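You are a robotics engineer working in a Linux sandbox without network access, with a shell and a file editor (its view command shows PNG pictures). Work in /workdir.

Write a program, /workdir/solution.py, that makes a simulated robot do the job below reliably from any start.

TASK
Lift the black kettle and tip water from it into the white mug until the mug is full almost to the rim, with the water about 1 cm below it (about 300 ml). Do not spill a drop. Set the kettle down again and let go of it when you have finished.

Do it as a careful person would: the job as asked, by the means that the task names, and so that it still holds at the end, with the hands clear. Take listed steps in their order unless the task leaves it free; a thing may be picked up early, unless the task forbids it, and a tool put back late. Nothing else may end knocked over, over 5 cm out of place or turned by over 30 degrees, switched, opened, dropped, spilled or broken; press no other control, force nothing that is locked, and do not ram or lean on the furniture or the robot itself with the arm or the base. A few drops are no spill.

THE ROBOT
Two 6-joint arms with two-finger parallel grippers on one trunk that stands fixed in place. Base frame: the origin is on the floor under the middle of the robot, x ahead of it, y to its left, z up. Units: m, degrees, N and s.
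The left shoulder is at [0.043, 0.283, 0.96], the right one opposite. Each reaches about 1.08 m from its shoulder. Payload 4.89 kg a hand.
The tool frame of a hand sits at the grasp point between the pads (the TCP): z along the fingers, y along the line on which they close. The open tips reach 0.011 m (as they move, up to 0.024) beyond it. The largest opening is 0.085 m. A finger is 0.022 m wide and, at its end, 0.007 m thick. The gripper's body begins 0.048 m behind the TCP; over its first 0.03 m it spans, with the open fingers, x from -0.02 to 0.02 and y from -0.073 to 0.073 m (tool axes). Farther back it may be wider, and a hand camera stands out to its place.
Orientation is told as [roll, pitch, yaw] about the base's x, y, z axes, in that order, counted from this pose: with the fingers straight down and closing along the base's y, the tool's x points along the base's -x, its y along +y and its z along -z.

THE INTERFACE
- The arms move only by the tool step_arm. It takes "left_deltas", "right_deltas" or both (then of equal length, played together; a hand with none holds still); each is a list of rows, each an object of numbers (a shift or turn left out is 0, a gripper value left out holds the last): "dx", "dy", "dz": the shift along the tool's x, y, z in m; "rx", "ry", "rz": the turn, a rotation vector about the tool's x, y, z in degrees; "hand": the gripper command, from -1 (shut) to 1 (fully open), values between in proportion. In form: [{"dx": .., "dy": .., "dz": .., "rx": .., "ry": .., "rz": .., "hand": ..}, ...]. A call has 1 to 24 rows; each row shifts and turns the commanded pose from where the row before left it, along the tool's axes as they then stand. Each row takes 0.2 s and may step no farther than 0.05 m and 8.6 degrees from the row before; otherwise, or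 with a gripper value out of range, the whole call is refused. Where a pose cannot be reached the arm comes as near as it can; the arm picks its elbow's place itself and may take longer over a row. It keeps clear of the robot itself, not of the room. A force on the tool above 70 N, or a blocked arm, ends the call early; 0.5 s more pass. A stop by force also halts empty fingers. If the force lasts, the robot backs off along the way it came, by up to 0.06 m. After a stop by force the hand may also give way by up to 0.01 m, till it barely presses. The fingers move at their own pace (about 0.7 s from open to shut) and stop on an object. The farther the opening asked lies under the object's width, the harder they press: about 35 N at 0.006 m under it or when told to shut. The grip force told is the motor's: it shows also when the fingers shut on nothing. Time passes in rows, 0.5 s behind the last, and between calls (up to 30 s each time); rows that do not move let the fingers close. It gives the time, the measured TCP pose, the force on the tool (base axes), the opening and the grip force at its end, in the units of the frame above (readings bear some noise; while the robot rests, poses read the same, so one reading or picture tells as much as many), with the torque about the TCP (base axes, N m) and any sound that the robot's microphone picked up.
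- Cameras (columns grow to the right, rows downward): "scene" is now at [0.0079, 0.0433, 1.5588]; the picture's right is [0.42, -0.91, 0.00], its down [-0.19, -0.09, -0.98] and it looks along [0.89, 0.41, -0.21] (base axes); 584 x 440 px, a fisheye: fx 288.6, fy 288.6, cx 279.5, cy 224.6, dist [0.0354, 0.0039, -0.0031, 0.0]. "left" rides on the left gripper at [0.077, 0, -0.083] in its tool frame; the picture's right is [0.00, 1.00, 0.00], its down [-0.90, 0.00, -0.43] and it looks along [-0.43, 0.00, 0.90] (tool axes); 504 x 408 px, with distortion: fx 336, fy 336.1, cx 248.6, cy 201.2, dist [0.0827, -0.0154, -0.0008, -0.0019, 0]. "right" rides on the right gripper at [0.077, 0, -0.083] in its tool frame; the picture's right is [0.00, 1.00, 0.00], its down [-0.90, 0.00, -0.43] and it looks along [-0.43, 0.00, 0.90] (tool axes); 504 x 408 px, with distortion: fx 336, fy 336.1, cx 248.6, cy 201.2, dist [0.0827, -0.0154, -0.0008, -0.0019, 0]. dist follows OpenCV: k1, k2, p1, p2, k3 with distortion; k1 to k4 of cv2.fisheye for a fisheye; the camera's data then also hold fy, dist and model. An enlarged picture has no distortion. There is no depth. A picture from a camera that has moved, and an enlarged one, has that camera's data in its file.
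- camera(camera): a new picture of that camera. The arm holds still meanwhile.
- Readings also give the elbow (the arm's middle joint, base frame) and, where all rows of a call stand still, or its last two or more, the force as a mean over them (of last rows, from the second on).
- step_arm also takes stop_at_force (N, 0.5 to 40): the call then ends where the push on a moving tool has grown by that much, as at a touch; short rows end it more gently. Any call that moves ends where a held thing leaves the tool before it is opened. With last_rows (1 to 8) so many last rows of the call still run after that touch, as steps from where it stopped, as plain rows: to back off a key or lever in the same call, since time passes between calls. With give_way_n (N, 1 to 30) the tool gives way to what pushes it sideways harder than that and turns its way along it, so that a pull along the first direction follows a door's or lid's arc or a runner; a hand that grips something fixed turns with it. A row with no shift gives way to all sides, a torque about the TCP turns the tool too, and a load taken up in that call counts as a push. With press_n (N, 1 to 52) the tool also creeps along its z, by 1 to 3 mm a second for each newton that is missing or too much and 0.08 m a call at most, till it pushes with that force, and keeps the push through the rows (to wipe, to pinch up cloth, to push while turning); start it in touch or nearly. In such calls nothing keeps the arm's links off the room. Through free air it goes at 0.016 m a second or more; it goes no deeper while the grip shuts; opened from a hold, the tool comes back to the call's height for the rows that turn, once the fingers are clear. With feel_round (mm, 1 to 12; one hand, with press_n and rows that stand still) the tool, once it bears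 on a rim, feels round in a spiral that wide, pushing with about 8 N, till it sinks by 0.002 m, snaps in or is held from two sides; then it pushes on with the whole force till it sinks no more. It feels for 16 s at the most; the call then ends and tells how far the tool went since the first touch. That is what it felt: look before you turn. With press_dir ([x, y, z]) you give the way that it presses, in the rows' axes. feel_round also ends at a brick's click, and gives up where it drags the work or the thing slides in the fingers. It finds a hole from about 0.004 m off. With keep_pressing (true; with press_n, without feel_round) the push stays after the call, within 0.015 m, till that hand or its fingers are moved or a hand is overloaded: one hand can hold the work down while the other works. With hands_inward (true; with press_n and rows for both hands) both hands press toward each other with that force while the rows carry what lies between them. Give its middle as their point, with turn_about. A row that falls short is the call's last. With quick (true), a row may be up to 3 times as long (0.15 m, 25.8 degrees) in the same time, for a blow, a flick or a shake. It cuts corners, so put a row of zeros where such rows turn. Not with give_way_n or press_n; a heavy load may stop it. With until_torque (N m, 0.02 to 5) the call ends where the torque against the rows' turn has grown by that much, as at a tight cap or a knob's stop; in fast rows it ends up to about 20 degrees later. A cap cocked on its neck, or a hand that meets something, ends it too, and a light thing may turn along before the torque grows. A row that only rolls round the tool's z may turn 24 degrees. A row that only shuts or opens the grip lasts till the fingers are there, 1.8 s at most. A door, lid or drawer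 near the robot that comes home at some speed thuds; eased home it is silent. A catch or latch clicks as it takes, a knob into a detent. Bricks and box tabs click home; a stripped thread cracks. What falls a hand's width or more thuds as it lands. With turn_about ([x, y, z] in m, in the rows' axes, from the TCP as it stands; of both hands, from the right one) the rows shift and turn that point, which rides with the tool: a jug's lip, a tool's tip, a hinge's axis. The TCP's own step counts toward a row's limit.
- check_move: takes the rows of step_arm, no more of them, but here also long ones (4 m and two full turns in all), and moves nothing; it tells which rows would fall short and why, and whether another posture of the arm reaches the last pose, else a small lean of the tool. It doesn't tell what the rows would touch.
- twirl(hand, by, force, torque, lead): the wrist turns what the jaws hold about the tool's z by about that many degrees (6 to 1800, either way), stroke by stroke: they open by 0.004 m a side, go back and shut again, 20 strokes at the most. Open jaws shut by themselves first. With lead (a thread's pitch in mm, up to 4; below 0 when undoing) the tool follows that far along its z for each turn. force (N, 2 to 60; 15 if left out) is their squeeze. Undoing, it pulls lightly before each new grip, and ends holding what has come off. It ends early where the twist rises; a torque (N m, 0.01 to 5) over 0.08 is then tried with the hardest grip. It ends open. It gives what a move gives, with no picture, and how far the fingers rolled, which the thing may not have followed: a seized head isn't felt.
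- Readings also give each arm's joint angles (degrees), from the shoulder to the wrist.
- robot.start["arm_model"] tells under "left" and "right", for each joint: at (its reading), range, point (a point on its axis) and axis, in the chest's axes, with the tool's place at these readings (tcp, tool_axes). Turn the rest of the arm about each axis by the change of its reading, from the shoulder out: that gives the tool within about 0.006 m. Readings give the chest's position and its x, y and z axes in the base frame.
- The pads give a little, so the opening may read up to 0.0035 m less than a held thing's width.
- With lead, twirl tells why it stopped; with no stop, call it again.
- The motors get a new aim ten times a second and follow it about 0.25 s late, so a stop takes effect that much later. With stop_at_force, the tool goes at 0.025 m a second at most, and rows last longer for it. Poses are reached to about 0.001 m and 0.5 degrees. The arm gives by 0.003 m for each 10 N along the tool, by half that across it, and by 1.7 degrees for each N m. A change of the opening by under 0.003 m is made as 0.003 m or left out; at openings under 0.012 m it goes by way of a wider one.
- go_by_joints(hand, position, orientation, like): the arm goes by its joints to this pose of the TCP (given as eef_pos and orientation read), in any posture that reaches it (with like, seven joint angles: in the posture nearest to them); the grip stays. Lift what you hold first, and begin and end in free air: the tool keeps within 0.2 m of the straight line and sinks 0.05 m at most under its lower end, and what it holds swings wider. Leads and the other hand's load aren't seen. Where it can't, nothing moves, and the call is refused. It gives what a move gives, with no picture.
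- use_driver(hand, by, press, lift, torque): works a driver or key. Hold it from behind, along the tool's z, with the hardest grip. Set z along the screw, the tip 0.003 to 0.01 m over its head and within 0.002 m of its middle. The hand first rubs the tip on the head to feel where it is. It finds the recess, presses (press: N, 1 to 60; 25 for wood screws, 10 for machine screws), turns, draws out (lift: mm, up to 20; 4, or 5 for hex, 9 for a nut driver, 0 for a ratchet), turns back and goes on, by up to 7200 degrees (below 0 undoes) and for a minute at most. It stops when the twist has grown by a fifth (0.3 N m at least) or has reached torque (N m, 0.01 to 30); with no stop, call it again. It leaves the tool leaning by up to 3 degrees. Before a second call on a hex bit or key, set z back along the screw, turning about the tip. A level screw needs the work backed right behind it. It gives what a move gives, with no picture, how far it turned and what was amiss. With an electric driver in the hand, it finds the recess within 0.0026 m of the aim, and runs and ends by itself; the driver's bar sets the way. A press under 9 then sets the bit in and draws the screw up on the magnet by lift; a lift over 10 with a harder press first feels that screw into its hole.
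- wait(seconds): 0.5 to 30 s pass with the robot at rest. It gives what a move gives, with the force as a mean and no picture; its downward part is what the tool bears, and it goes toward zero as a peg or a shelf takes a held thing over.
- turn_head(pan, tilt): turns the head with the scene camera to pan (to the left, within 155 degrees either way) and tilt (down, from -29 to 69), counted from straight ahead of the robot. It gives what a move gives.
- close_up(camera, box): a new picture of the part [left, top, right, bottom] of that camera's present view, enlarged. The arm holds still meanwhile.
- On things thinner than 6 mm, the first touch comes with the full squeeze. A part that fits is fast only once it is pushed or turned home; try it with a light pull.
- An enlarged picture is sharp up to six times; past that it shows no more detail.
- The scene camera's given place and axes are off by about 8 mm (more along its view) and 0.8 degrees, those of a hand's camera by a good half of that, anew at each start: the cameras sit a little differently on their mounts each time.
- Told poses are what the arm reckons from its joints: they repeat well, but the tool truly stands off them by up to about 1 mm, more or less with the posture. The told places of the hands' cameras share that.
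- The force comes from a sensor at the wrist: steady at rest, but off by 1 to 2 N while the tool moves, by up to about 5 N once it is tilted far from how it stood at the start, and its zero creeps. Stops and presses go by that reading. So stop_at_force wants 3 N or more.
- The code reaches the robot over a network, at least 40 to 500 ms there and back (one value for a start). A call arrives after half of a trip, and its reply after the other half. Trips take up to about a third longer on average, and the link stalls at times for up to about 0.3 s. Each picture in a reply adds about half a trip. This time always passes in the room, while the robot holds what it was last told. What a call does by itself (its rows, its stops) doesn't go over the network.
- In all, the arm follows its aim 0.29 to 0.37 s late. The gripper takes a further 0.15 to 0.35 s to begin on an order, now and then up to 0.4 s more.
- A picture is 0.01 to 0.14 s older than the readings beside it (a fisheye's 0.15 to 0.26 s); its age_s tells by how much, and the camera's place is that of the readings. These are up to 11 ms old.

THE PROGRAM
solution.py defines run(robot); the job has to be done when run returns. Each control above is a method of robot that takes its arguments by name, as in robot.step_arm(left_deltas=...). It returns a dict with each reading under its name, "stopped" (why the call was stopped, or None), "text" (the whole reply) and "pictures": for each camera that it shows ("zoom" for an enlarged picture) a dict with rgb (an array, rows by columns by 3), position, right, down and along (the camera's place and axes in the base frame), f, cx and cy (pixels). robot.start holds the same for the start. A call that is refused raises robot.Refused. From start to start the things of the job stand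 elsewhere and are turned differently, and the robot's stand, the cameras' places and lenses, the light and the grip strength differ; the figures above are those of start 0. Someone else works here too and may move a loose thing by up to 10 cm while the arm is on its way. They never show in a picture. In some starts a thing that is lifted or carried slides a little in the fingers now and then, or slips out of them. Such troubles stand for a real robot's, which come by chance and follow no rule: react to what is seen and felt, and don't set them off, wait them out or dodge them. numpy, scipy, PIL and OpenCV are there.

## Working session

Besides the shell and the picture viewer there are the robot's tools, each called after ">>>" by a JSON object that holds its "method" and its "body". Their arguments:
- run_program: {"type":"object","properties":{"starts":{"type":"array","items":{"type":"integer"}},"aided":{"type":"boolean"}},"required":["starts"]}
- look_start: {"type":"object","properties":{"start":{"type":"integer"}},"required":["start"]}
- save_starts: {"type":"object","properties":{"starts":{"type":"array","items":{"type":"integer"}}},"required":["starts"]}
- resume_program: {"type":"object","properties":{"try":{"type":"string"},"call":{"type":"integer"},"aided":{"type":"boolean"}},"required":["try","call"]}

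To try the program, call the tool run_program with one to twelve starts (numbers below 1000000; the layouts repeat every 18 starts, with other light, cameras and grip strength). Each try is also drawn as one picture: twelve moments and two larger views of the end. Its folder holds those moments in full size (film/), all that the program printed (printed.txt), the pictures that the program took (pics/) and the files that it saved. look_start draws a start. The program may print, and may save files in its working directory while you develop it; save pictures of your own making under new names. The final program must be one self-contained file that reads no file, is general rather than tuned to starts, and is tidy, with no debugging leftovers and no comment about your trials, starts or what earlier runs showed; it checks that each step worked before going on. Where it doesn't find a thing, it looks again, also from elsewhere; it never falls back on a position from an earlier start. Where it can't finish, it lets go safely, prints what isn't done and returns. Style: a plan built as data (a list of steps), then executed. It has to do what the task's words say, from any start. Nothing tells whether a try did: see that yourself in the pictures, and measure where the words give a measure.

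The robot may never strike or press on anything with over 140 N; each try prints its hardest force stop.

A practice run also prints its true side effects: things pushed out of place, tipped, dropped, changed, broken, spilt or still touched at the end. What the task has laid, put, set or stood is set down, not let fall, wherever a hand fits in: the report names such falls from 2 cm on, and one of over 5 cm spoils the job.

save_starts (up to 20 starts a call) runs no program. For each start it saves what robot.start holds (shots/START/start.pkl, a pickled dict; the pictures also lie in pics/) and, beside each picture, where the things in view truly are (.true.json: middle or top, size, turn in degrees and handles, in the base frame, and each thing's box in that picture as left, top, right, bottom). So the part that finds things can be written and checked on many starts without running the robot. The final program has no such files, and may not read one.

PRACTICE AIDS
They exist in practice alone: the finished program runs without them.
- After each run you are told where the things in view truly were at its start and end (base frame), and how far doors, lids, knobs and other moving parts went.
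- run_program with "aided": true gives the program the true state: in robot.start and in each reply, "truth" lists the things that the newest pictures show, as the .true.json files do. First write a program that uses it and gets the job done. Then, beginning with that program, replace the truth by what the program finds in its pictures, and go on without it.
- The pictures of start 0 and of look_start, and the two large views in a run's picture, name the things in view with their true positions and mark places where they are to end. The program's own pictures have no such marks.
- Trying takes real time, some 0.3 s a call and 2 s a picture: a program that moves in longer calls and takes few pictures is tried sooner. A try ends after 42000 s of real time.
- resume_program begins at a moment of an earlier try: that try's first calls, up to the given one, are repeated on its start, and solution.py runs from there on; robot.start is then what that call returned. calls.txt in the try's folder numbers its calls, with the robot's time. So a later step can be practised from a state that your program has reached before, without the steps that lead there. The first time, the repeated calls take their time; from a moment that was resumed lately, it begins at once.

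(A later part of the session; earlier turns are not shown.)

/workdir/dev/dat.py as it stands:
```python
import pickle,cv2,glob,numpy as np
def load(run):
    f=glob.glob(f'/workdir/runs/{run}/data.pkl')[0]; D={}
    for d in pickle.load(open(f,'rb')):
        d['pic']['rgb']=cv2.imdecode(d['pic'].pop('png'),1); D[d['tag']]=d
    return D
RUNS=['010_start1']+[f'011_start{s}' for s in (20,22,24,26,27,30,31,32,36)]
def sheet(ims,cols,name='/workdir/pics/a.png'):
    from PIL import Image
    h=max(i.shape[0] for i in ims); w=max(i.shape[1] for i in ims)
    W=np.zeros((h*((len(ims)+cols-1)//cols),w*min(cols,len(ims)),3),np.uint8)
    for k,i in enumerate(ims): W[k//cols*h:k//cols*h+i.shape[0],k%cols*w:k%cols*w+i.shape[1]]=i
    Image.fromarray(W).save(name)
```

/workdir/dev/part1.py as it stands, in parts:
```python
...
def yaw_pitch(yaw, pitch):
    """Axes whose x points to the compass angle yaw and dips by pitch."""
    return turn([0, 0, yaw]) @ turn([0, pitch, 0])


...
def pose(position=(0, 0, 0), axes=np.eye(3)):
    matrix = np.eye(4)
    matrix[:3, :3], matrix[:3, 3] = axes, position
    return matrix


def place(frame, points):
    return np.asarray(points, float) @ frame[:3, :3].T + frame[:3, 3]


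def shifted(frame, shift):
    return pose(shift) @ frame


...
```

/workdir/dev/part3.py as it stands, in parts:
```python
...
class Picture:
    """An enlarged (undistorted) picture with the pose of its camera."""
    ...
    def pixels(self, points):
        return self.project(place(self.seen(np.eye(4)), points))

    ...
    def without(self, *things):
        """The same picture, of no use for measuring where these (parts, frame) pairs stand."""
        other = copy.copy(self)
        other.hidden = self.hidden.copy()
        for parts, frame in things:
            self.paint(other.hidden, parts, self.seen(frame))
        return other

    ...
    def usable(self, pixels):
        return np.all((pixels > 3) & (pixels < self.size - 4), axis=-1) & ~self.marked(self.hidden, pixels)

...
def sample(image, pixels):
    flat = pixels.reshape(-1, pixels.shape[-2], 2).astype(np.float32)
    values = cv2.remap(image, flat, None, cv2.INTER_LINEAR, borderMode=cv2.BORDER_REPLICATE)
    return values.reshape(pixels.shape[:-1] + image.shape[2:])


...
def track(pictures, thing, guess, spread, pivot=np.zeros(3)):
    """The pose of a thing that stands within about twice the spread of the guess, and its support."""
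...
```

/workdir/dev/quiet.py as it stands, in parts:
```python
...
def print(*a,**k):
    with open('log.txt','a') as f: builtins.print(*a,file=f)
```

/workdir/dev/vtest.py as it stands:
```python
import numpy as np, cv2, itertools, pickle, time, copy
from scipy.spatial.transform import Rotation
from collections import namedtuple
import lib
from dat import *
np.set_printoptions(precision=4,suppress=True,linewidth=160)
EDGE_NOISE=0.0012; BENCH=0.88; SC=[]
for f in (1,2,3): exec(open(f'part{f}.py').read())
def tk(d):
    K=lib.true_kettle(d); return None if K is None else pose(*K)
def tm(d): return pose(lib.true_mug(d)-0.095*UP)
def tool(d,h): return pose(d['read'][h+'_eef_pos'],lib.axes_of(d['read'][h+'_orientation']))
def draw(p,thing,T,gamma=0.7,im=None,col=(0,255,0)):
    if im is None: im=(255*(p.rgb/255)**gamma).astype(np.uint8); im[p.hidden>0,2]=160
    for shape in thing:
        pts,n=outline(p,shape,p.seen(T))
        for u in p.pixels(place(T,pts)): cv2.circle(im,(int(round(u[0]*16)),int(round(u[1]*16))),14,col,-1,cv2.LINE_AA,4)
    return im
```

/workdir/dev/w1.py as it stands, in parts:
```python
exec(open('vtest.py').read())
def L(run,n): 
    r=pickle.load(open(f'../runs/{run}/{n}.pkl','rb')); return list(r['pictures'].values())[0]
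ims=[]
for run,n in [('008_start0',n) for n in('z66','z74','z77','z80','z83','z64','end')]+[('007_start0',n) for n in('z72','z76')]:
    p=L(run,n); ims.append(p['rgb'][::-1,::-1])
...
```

View /workdir/pics/a.png

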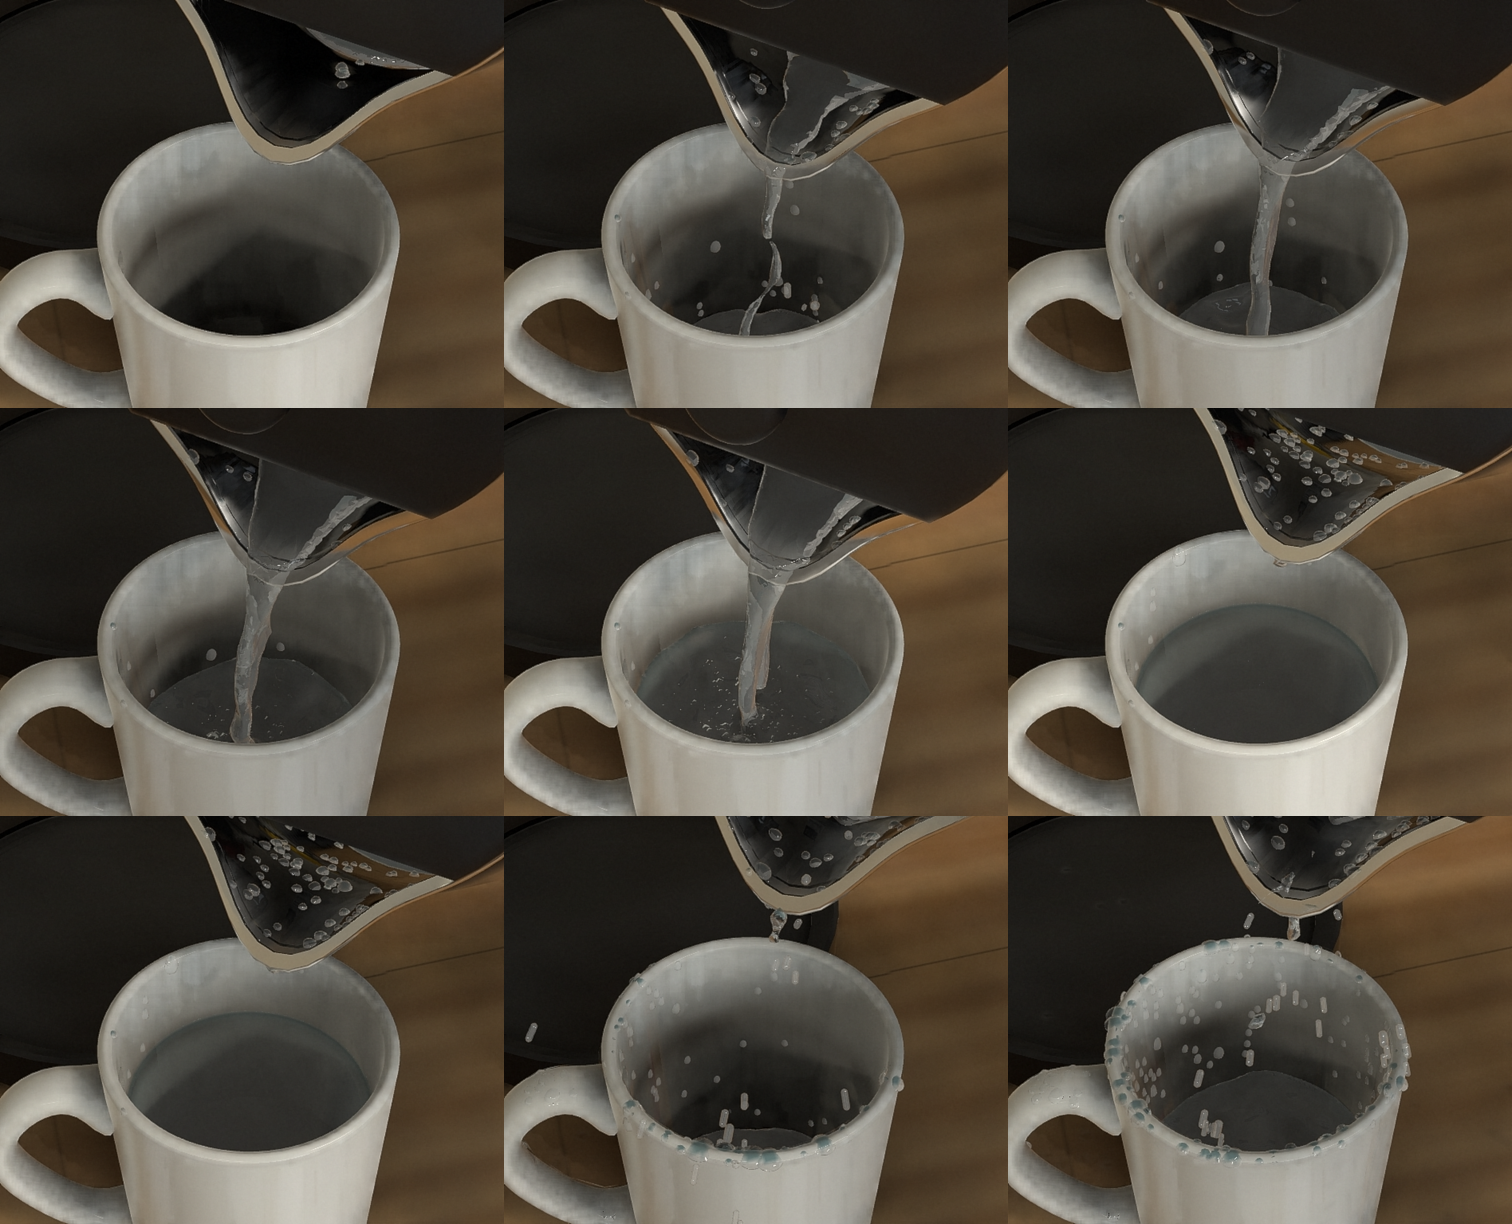

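```bash
cd /workdir/dev; cat > w2.py <<'EOF'
exec(open('vtest.py').read())
def L(run,n): 
    r=pickle.load(open(f'../runs/{run}/{n}.pkl','rb')); return list(r['pictures'].values())[0]
M0=pose([0.828,0.093,0.88])
DEP=np.arange(0,0.085,0.0005); ANG=np.radians(np.arange(-90,90.1,1.0))
def unwrap(p,M):
    away=np.arctan2(*(M[:2,3]-p.camera[:2,3])[::-1])
    a=away+ANG; P=np.stack(np.broadcast_arrays(MUG_BORE*np.cos(a),MUG_BORE*np.sin(a),MUG_HEIGHT-DEP[:,None]),-1)
    return sample(p.rgb,p.pixels(place(M,P)))
ims=[]
p=Picture(L('008_start0','z66')); M,s=track([p],MUG,M0,[0.006,0.006,0.006,0.5,0.5,0]); print(M[:3,3],s)
ref=unwrap(p,M)
for n in('z66','z74','z77','z80','z83','z64','end'):
    u=unwrap(Picture(L('008_start0',n)),M)
    c=np.log(u+8); t=(c[...,2]+c[...,1])/2-c[...,0]; t=cv2.GaussianBlur(t,(0,0),1)
    g=lambda x:np.repeat(np.clip(x,0,255)[...,None],3,2)
    ims.append(cv2.resize(np.vstack([np.clip(u*1.6,0,255),g(128+t*900),g(128+200*(c-np.log(ref+8)).mean(2))]).astype(np.uint8),None,fx=1.2,fy=1.6))
sheet(ims,7)
EOF
python3 w2.py
```

```text
[0.823  0.0949 0.8885] 0.8525866866111755
```

View /workdir/pics/a.png

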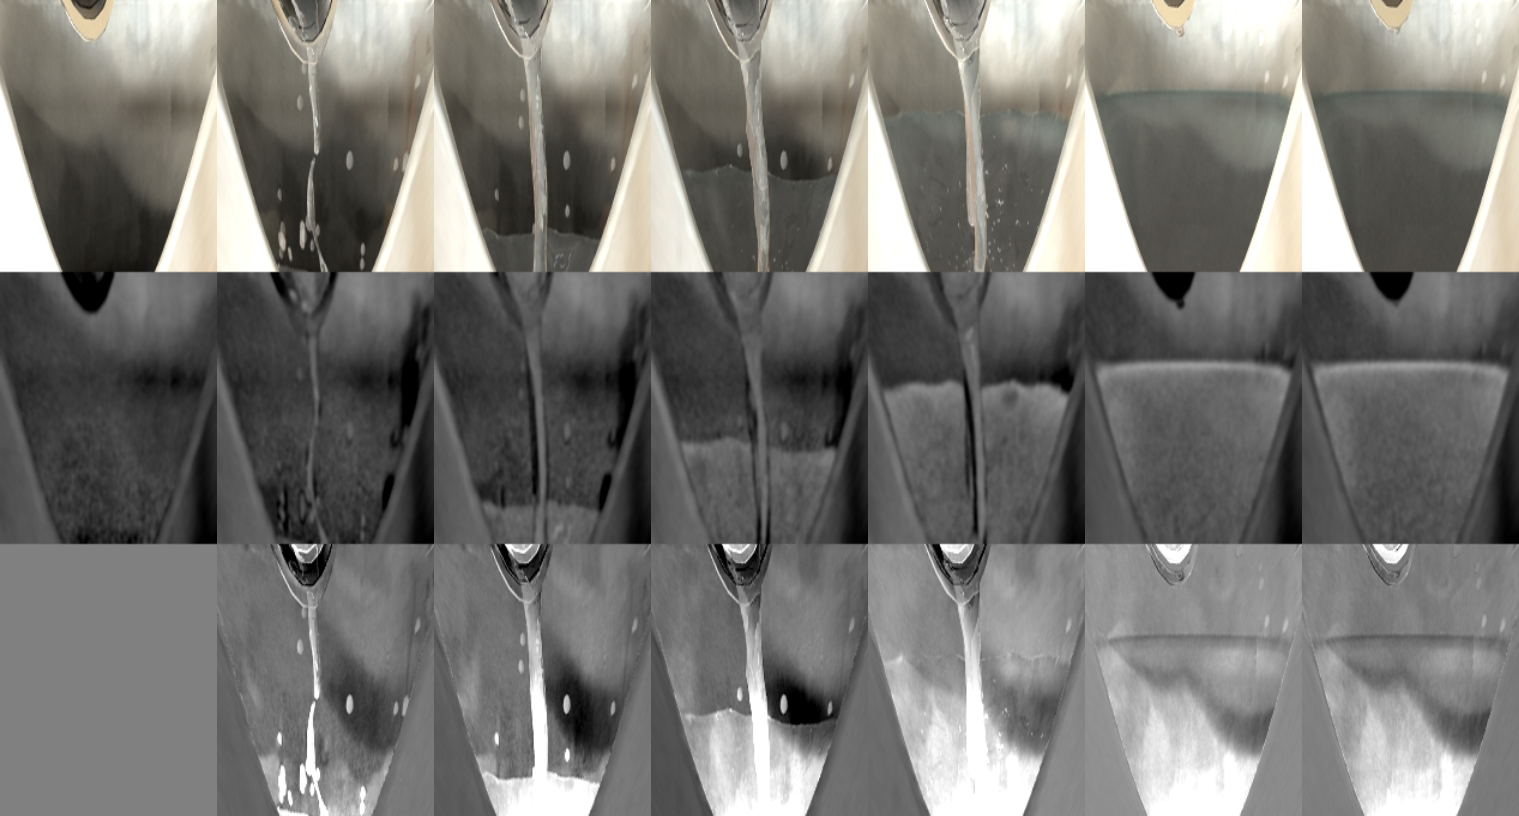

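```bash
cd /workdir/dev; cat ../runs/008_start0/printed.txt | cut -c1-200; tail -14 ../runs/008_start0/calls.txt | cut -c1-200; cat ../runs/007_start0/printed.txt | cut -c1-160; python3 - <<'EOF'
import pickle
r=pickle.load(open('../runs/008_start0/z80.pkl','rb')); print({k:v for k,v in r.items() if k not in('pictures','truth')}); print({k:v for k,v in r['pictures']['zoom'].items() if k!='rgb'})
EOF
```

```text
74 70.3 [-0.2, -2.7, -10.7] foot [ 0.984  -0.0624  1.0059] yaw 134.4 tip 73.6 roll -0.6 lip [0.8356 0.0861 0.9862]
77 72.3 [-0.5, -2.5, -10.5] foot [ 0.9843 -0.0624  1.0176] yaw 133.9 tip 77.0 roll -1.1 lip [0.8372 0.0854 0.9858]
80 74.2 [0.3, -3.4, -10.1] foot [ 0.9813 -0.0609  1.0276] yaw 134.6 tip 79.5 roll 0.0 lip [0.8359 0.0864 0.9867]
83 76.2 [-0.7, -3.4, -9.3] foot [ 0.98   -0.0588  1.038 ] yaw 135.1 tip 82.3 roll 0.4 lip [0.8362 0.0868 0.9868]
64 79.1 [-0.2, -1.9, -8.6] foot [ 0.9864 -0.0647  0.9777] yaw 135.3 tip 64.2 roll 0.3 lip [0.8375 0.0841 0.9927]
54 66.6 s step_arm
55 66.7 s close_up
56 70.3 s step_arm
57 70.4 s close_up
58 72.3 s step_arm
59 72.4 s close_up
60 74.2 s step_arm
61 74.3 s close_up
62 76.2 s step_arm
63 76.3 s close_up
64 79.1 s step_arm
65 79.2 s close_up
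66 81.9 s wait
67 82.0 s close_up
 t 64.1 p [0.7513 0.1166 1.1166] err [-0.      0.0008  0.0001] rerr [-0.06  0.13  0.26] q [13.2, 26.2, 0.0, 66.6, 108.8, 89.1, -2.8] F [0.7, -0.2, 0.6] T [0.03,
63.0 70.1 [-0.65, -1.17, -11.61] [0.07, 0.49, 0.17] 0.0244 []
    foot [ 0.9851 -0.0638  0.9962] yaw 134.5 tip 63.1 roll -0.3 lip [0.8369 0.0852 1.0152]
64.0 76.8 [0.19, -1.87, -11.48] [0.11, 0.52, 0.31] 0.0244 []
    foot [ 0.9851 -0.0635  0.9994] yaw 133.8 tip 64.1 roll -1.1 lip [0.8369 0.0858 1.0149]
65.0 82.5 [-0.04, -2.42, -11.76] [0.16, 0.52, 0.34] 0.0244 []
    foot [ 0.9848 -0.0649  1.0035] yaw 134.8 tip 65.2 roll -0.0 lip [0.8365 0.0847 1.0149]
66.0 88.0 [0.67, -2.31, -11.76] [0.18, 0.52, 0.39] 0.0244 []
    foot [ 0.9842 -0.0648  1.0071] yaw 135.3 tip 66.0 roll 0.4 lip [0.8355 0.0846 1.0155]
67.0 93.5 [-0.12, -2.73, -11.23] [0.18, 0.59, 0.41] 0.0244 []
    foot [ 0.9839 -0.0652  1.0112] yaw 135.1 tip 67.0 roll 0.4 lip [0.8353 0.0845 1.0158]
68.0 99.2 [-0.2, -2.13, -11.28] [0.22, 0.61, 0.33] 0.0244 []
    foot [ 0.9836 -0.0649  1.0142] yaw 134.9 tip 67.9 roll 0.1 lip [0.835  0.0848 1.0157]
69.0 104.7 [0.1, -2.06, -11.3] [0.2, 0.66, 0.34] 0.0244 []
    foot [ 0.9838 -0.0654  1.0183] yaw 135.0 tip 69.2 roll 0.3 lip [0.8352 0.0844 1.0148]
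70.0 110.4 [-0.04, -2.25, -11.63] [0.23, 0.59, 0.35] 0.0244 []
    foot [ 0.9833 -0.064   1.0206] yaw 135.2 tip 69.6 roll 0.0 lip [0.8336 0.0846 1.0157]
71.0 116.1 [-0.29, -2.42, -12.37] [0.25, 0.51, 0.35] 0.0244 []
    foot [ 0.9837 -0.0641  1.0247] yaw 134.8 tip 70.8 roll -0.2 lip [0.8346 0.0848 1.0155]
72.0 121.6 [0.23, -2.5, -11.41] [0.27, 0.64, 0.35] 0.0244 []
    foot [ 0.9837 -0.0639  1.0288] yaw 133.9 tip 72.0 roll -1.1 lip [0.835  0.0851 1.0151]
73.0 127.3 [-0.1, -2.48, -11.21] [0.29, 0.67, 0.39] 0.0244 []
    foot [ 0.9819 -0.0641  1.032 ] yaw 134.9 tip 72.7 roll -0.0 lip [0.8334 0.0849 1.0159]
74.0 132.8 [-0.27, -1.75, -11.14] [0.3, 0.67, 0.25] 0.0244 []
    foot [ 0.9815 -0.0634  1.0357] yaw 134.4 tip 73.6 roll -0.6 lip [0.8332 0.0854 1.0161]
75.0 138.6 [-0.26, -2.58, -10.63] [0.31, 0.69, 0.39] 0.0244 []
    foot [ 0.982  -0.0627  1.0394] yaw 133.4 tip 74.8 roll -1.5 lip [0.8341 0.0858 1.0154]
76.0 144.3 [-0.35, -1.95, -10.29] [0.27, 0.75, 0.26] 0.0244 []
    foot [ 0.9813 -0.0621  1.0423] yaw 133.6 tip 75.7 roll -1.3 lip [0.8339 0.0864 1.0153]
{'stopped': None, 'text': '2.93 times; it has an f, cx and cy of its own', '2.93 times; it has an f, cx and cy of its own': ''}
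{'position': array([0.6576, 0.1427, 1.1767]), 'right': array([ 0.2772,  0.9608, -0.0016]), 'down': array([ 0.719 , -0.2063,  0.6637]), 'along': array([ 0.6374, -0.1853, -0.748 ]), 'f': 984.1, 'cx': 253.4, 'cy': 184.3, 'age_s': 0.025}
```

```bash
cd /workdir/dev; cat > part4.py <<'EOF'
def waterline(picture, mug, empty=None):
    """How far under the rim the water stands, from the step in tint on the mug's far wall."""
    depths = np.arange(0.001, 0.080, 0.0005)
    eye = place(np.linalg.inv(mug), picture.camera[:3, 3])
    around = np.arctan2(-eye[1], -eye[0]) + np.radians(np.arange(-70, 71))
    wall = np.stack(np.broadcast_arrays(MUG_BORE * np.cos(around), MUG_BORE * np.sin(around),
                                        MUG_HEIGHT - depths[:, None]), axis=-1)
    at_rim = wall + (eye - wall) * (depths[:, None] / (eye[2] - wall[..., 2]))[..., None]
    flat = picture.pixels(place(mug, wall))
    visible = picture.usable(flat) & ((np.linalg.norm(at_rim[..., :2], axis=-1) < MUG_BORE - 0.0015) | (depths[:, None] < 0.01))
    colour = np.log(sample(cv2.GaussianBlur(picture.rgb, (0, 0), 1.0), flat) + 8)
    tint = cv2.blur(colour[..., 1:].mean(axis=-1) - colour[..., 0], (9, 4))
    rise = (tint[6:] - tint[:-6]).clip(-0.05, 0.05)
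    seen = visible[6:] & visible[:-6]
    score = (rise * seen).sum(axis=1) / np.maximum(seen.sum(axis=1), 50)
    return depths[3:-3], cv2.GaussianBlur(score, (1, 0), 0, sigmaY=1.5).ravel()
EOF
cat > w3.py <<'EOF'
exec(open('vtest.py').read()); exec(open('part4.py').read()); MUG_BORE=0.0345
def L(run,n): 
    r=pickle.load(open(f'../runs/{run}/{n}.pkl','rb')); return r
M0=pose([0.828,0.093,0.88])
for run,names in(('008_start0',('z66','z74','z77','z80','z83','z64','end')),('007_start0',['z%d'%i for i in range(68,77)])):
  p=Picture(L(run,names[0])['pictures']['zoom']); M,s=track([p],MUG,M0,[0.006,0.006,0.006,0.5,0.5,0])
  for n in names:
    r=L(run,n); p=Picture(r['pictures']['zoom']); K=shifted(tk(r),M[:3,3]-M0[:3,3]); p=p.without(([BODY,SPOUT,FITTINGS[0]],K))
    d,s=waterline(p,M); i=s.argmax(); s2=s.copy(); s2[max(0,i-12):i+12]=0
    print(n,r['pictures']['zoom']['age_s'],'depth %.1f score %.4f  next %.1f %.4f'%(d[i]*1000,s[i],d[s2.argmax()]*1000,s2.max()))
# volume held
g=np.stack(np.meshgrid(np.arange(-0.08,0.08,0.001),np.arange(-0.08,0.08,0.001),np.arange(0.0005,0.196,0.001)),-1).reshape(-1,3)
for wall,floor in((0.002,0.004),(0.003,0.02),(0.004,0.03)):
    ins=(np.hypot(g[:,0],g[:,1])<0.0776-(g[:,2]-0.025)*0.105-wall)&(g[:,2]>floor); v=g[ins]
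    print(len(v)/1000,[(t,int(np.sum((v-[0.075,0,0.196])@yaw_pitch(0,t)[2]<0)/1000)) for t in(50,55,60,65,68,71,74,77,80,83,86,89,92,95)])
EOF
python3 w3.py
```

```text
z66 0.026 depth 35.5 score 0.0068  next 41.5 0.0038
z74 0.043 depth 35.5 score 0.0091  next 44.0 0.0054
z77 0.017 depth 71.5 score 0.0337  next 35.0 0.0084
z80 0.025 depth 52.5 score 0.0206  next 35.5 0.0084
z83 0.032 depth 33.5 score 0.0415  next 70.5 0.0024
z64 0.036 depth 26.5 score 0.0481  next 2.5 0.0040
end 0.05 depth 26.5 score 0.0483  next 3.5 0.0041
z68 0.036 depth 35.0 score 0.0068  next 41.0 0.0041
z69 0.021 depth 37.0 score 0.0073  next 43.0 0.0035
z70 0.038 depth 35.0 score 0.0074  next 41.0 0.0035
z71 0.032 depth 39.0 score 0.0064  next 74.0 0.0030
z72 0.04 depth 39.5 score 0.0076  next 33.0 0.0045
z73 0.023 depth 78.0 score 0.0241  next 39.5 0.0067
z74 0.041 depth 74.5 score 0.0363  next 34.5 0.0075
z75 0.025 depth 62.5 score 0.0301  next 34.5 0.0077
z76 0.042 depth 55.5 score 0.0195  next 40.5 0.0072
2786.98 [(50, 1621), (55, 1338), (60, 1051), (65, 785), (68, 639), (71, 505), (74, 382), (77, 272), (80, 177), (83, 98), (86, 38), (89, 5), (92, 0), (95, 0)]
2415.86 [(50, 1288), (55, 1038), (60, 801), (65, 587), (68, 472), (71, 367), (74, 272), (77, 188), (80, 117), (83, 59), (86, 19), (89, 0), (92, 0), (95, 0)]
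2173.322 [(50, 1085), (55, 862), (60, 656), (65, 474), (68, 376), (71, 288), (74, 209), (77, 141), (80, 84), (83, 39), (86, 10), (89, 0), (92, 0), (95, 0)]
```

```bash
cd /workdir/dev; cat > w4.py <<'EOF'
exec(open('vtest.py').read())
from scipy.optimize import least_squares
g=np.stack(np.meshgrid(np.arange(-0.079,0.08,0.002),np.arange(-0.079,0.08,0.002),np.arange(0.001,0.196,0.002)),-1).reshape(-1,3)
A=np.pi*0.0345**2*1e3  # ml per mm
def sim(V0,k,p,TT,VV,AA,t,th):
    V=V0; out=[]
    for a,dt in zip(th,np.diff(t,append=t[-1])):
        h=max(0,V-np.interp(a,TT,VV))/np.interp(a,TT,AA); V-=dt*k*h**p; out.append(V0-V)
    return np.array(out)
def hist(calls,t0,lag=0.33):
    T=[t0];H=[calls[0][1]]
    for tend,a,b,n in calls: T+=[tend-0.5-0.2*n+lag,tend-0.5+lag]; H+=[a,b]
    t=np.arange(t0,calls[-1][0]+3,0.05); return t,np.interp(t,T,H)
c8=[(70.3,66,73.7,13),(72.3,73.7,76.7,5),(74.2,76.7,79.6,5),(76.2,79.6,82.5,5),(79.1,82.5,64,10)]
o8=[(72.4,71.5),(74.3,52.5),(76.3,33.5),(82,26.5)]
for wall,floor,weir in((0.002,0.004,(0.061,0.166)),(0.003,0.02,(0.060,0.166)),(0.003,0.012,(0.064,0.166))):
    ins=(np.hypot(g[:,0],g[:,1])<0.0776-(g[:,2]-0.025)*0.105-wall)&(g[:,2]>floor); v=g[ins]
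    TT=np.arange(50,101,1.); H=[(v-[weir[0],0,weir[1]])@yaw_pitch(0,t)[2] for t in TT]
    VV=np.array([np.clip(0.5-h/0.002,0,1).sum()*0.008 for h in H]); AA=np.array([np.sum((h>-0.002)&(h<0.004))*0.008/6 for h in H])
    print([(int(t),int(a),round(b,1)) for t,a,b in zip(TT,VV,AA)][12::4])
    t,th=hist(c8,66)
    for p in(1.5,2,2.5):
        f=lambda x:[90-np.interp(a,t,sim(x[0],x[1],p,TT,VV,AA,t,th))/A-d for a,d in o8]
        r=least_squares(f,[np.interp(71.5,TT,VV),35/4**p]); print('  p',p,r.x,'onset',np.interp(-r.x[0],-VV,TT).round(1),r.fun.round(1),'static 72.7..75.7',(90-(r.x[0]-np.interp([72.7,73.6,74.8,75.7],TT,VV))/A).round(1))
EOF
python3 w4.py
```

```text
[(62, 903, np.float64(22.3)), (66, 748, np.float64(21.3)), (70, 604, np.float64(19.8)), (74, 471, np.float64(18.4)), (78, 351, np.float64(17.0)), (82, 243, np.float64(15.4)), (86, 148, np.float64(13.4)), (90, 69, np.float64(11.8)), (94, 13, np.float64(7.1)), (98, 0, np.float64(1.5))]
  p 1.5 [472.6016  20.2974] onset 74.0 [ 2.9 -0.8 -3.   1.1] static 72.7..75.7 [101.   93.2  83.1  75.7]
  p 2 [475.743   12.1316] onset 73.9 [ 2.9 -1.  -3.1  1.3] static 72.7..75.7 [100.1  92.4  82.3  74.9]
  p 2.5 [478.1492   7.1222] onset 73.8 [ 2.8 -1.1 -3.2  1.5] static 72.7..75.7 [99.5 91.7 81.6 74.3]
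[(62, 696, np.float64(19.4)), (66, 574, np.float64(18.4)), (70, 462, np.float64(17.3)), (74, 360, np.float64(16.0)), (78, 267, np.float64(14.6)), (82, 184, np.float64(13.1)), (86, 112, np.float64(11.4)), (90, 52, np.float64(9.3)), (94, 9, np.float64(6.1)), (98, 0, np.float64(1.5))]
  p 1.5 [487.6547   1.5714] onset 69.1 [-2.3 -0.2  0.5  1.4] static 72.7..75.7 [64.7 58.7 50.9 45.2]
  p 2 [519.9375   0.336 ] onset 67.9 [-1.8  0.   0.4  0.9] static 72.7..75.7 [56.  50.  42.3 36.6]
  p 2.5 [546.9025   0.0687] onset 67.0 [-1.3  0.3  0.1  0.5] static 72.7..75.7 [48.8 42.8 35.  29.4]
[(62, 721, np.float64(19.8)), (66, 586, np.float64(18.5)), (70, 462, np.float64(17.3)), (74, 350, np.float64(15.8)), (78, 250, np.float64(14.1)), (82, 161, np.float64(12.2)), (86, 87, np.float64(9.9)), (90, 29, np.float64(6.9)), (94, 0, np.float64(1.9)), (98, 0, np.float64(0.0))]
  p 1.5 [458.3347   1.7474] onset 70.1 [-0.5  0.4 -0.4  0.4] static 72.7..75.7 [70.6 64.1 55.6 49.4]
  p 2 [469.5301   0.5188] onset 69.8 [ 0.2  0.5 -0.7  0.2] static 72.7..75.7 [67.6 61.1 52.6 46.4]
  p 2.5 [467.5467   0.1876] onset 69.8 [ 0.7  0.2 -1.1  0.3] static 72.7..75.7 [68.1 61.6 53.1 46.9]/workdir/dev/w4.py:8: RuntimeWarning: overflow encountered in scalar power
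  h=max(0,V-np.interp(a,TT,VV))/np.interp(a,TT,AA); V-=dt*k*h**p; out.append(V0-V)
/workdir/dev/w4.py:8: RuntimeWarning: invalid value encountered in scalar multiply
  h=max(0,V-np.interp(a,TT,VV))/np.interp(a,TT,AA); V-=dt*k*h**p; out.append(V0-V)
```

```bash
cd /workdir/dev
cat > w5.py <<'EOF'
import numpy as np
from scipy.optimize import least_squares
np.set_printoptions(precision=3,suppress=True)
def sim(on,s,k,p,t,th):
    x=on; out=[]
    for a in th:
        x+=0.05*k*max(0,a-x)**p; out.append(90-s*(x-on))
    return np.array(out)
def hist(calls,t0,lag=0.33):
    T=[t0];H=[calls[0][1]]
    for tend,a,b,n in calls: T+=[tend-0.5-0.2*n+lag,tend-0.5+lag]; H+=[a,b]
    t=np.arange(t0,calls[-1][0]+3,0.05); return t,np.interp(t,T,H)
c8=[(70.3,66,74,13),(72.3,74,77,5),(74.2,77,80,5),(76.2,80,83,5),(79.1,83,64,10)]
o8=[(70.4,83),(72.4,71.5),(74.3,52.5),(76.3,33.5),(82,26.5)]
t,th=hist(c8,66)
c7=[(a-3.0,b-1,b,2) for a,b in zip([110.4,116.1,121.6,127.3,132.8,138.6,144.3],range(70,77))]; o7=[(127.3,78),(132.8,74.5),(138.6,62.5),(144.3,55.5)]
t7,th7=hist(c7,105)
for p in(1,1.5,2,2.5):
  for use7 in (0,0.5):
    f=lambda x:[np.interp(a,t,sim(*x,p,t,th))-d for a,d in o8]+[use7*(np.interp(a,t7,sim(*x,p,t7,th7))-d) for a,d in o7]
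    r=least_squares(f,[71,6.2,0.4]); print(p,r.x,r.fun.round(1))
EOF
python3 w5.py
```

```text
1 [70.579  7.068  0.335] [ 1.1 -1.3  0.7  0.1 -0.2 -0.  -0.  -0.  -0. ]
1 [70.979  6.999  0.387] [ 1.5 -1.   0.6 -0.1 -0.2 -0.  -1.8  0.7  0.7]
1.5 [69.434  6.977  0.118] [ 0.9 -1.2  0.7  0.1 -0.2 -0.  -0.  -0.  -0. ]
1.5 [70.336  6.812  0.174] [ 1.7 -0.8  0.5 -0.3  0.  -0.3 -1.8  0.7  0.8]
2 [68.314  6.927  0.036] [ 0.9 -1.1  0.7  0.  -0.2 -0.  -0.  -0.  -0. ]
2 [69.676  6.733  0.066] [ 1.8 -0.7  0.4 -0.4  0.2 -0.4 -1.9  0.8  0.9]
2.5 [67.202  6.897  0.01 ] [ 0.8 -1.1  0.7  0.  -0.2 -0.  -0.  -0.  -0. ]
2.5 [69.008  6.689  0.022] [ 1.9 -0.6  0.3 -0.5  0.2 -0.5 -1.9  0.8  0.9]/workdir/dev/w5.py:7: RuntimeWarning: overflow encountered in scalar power
  x+=0.05*k*max(0,a-x)**p; out.append(90-s*(x-on))
/workdir/dev/w5.py:20: RuntimeWarning: invalid value encountered in scalar multiply
  f=lambda x:[np.interp(a,t,sim(*x,p,t,th))-d for a,d in o8]+[use7*(np.interp(a,t7,sim(*x,p,t7,th7))-d) for a,d in o7]
```

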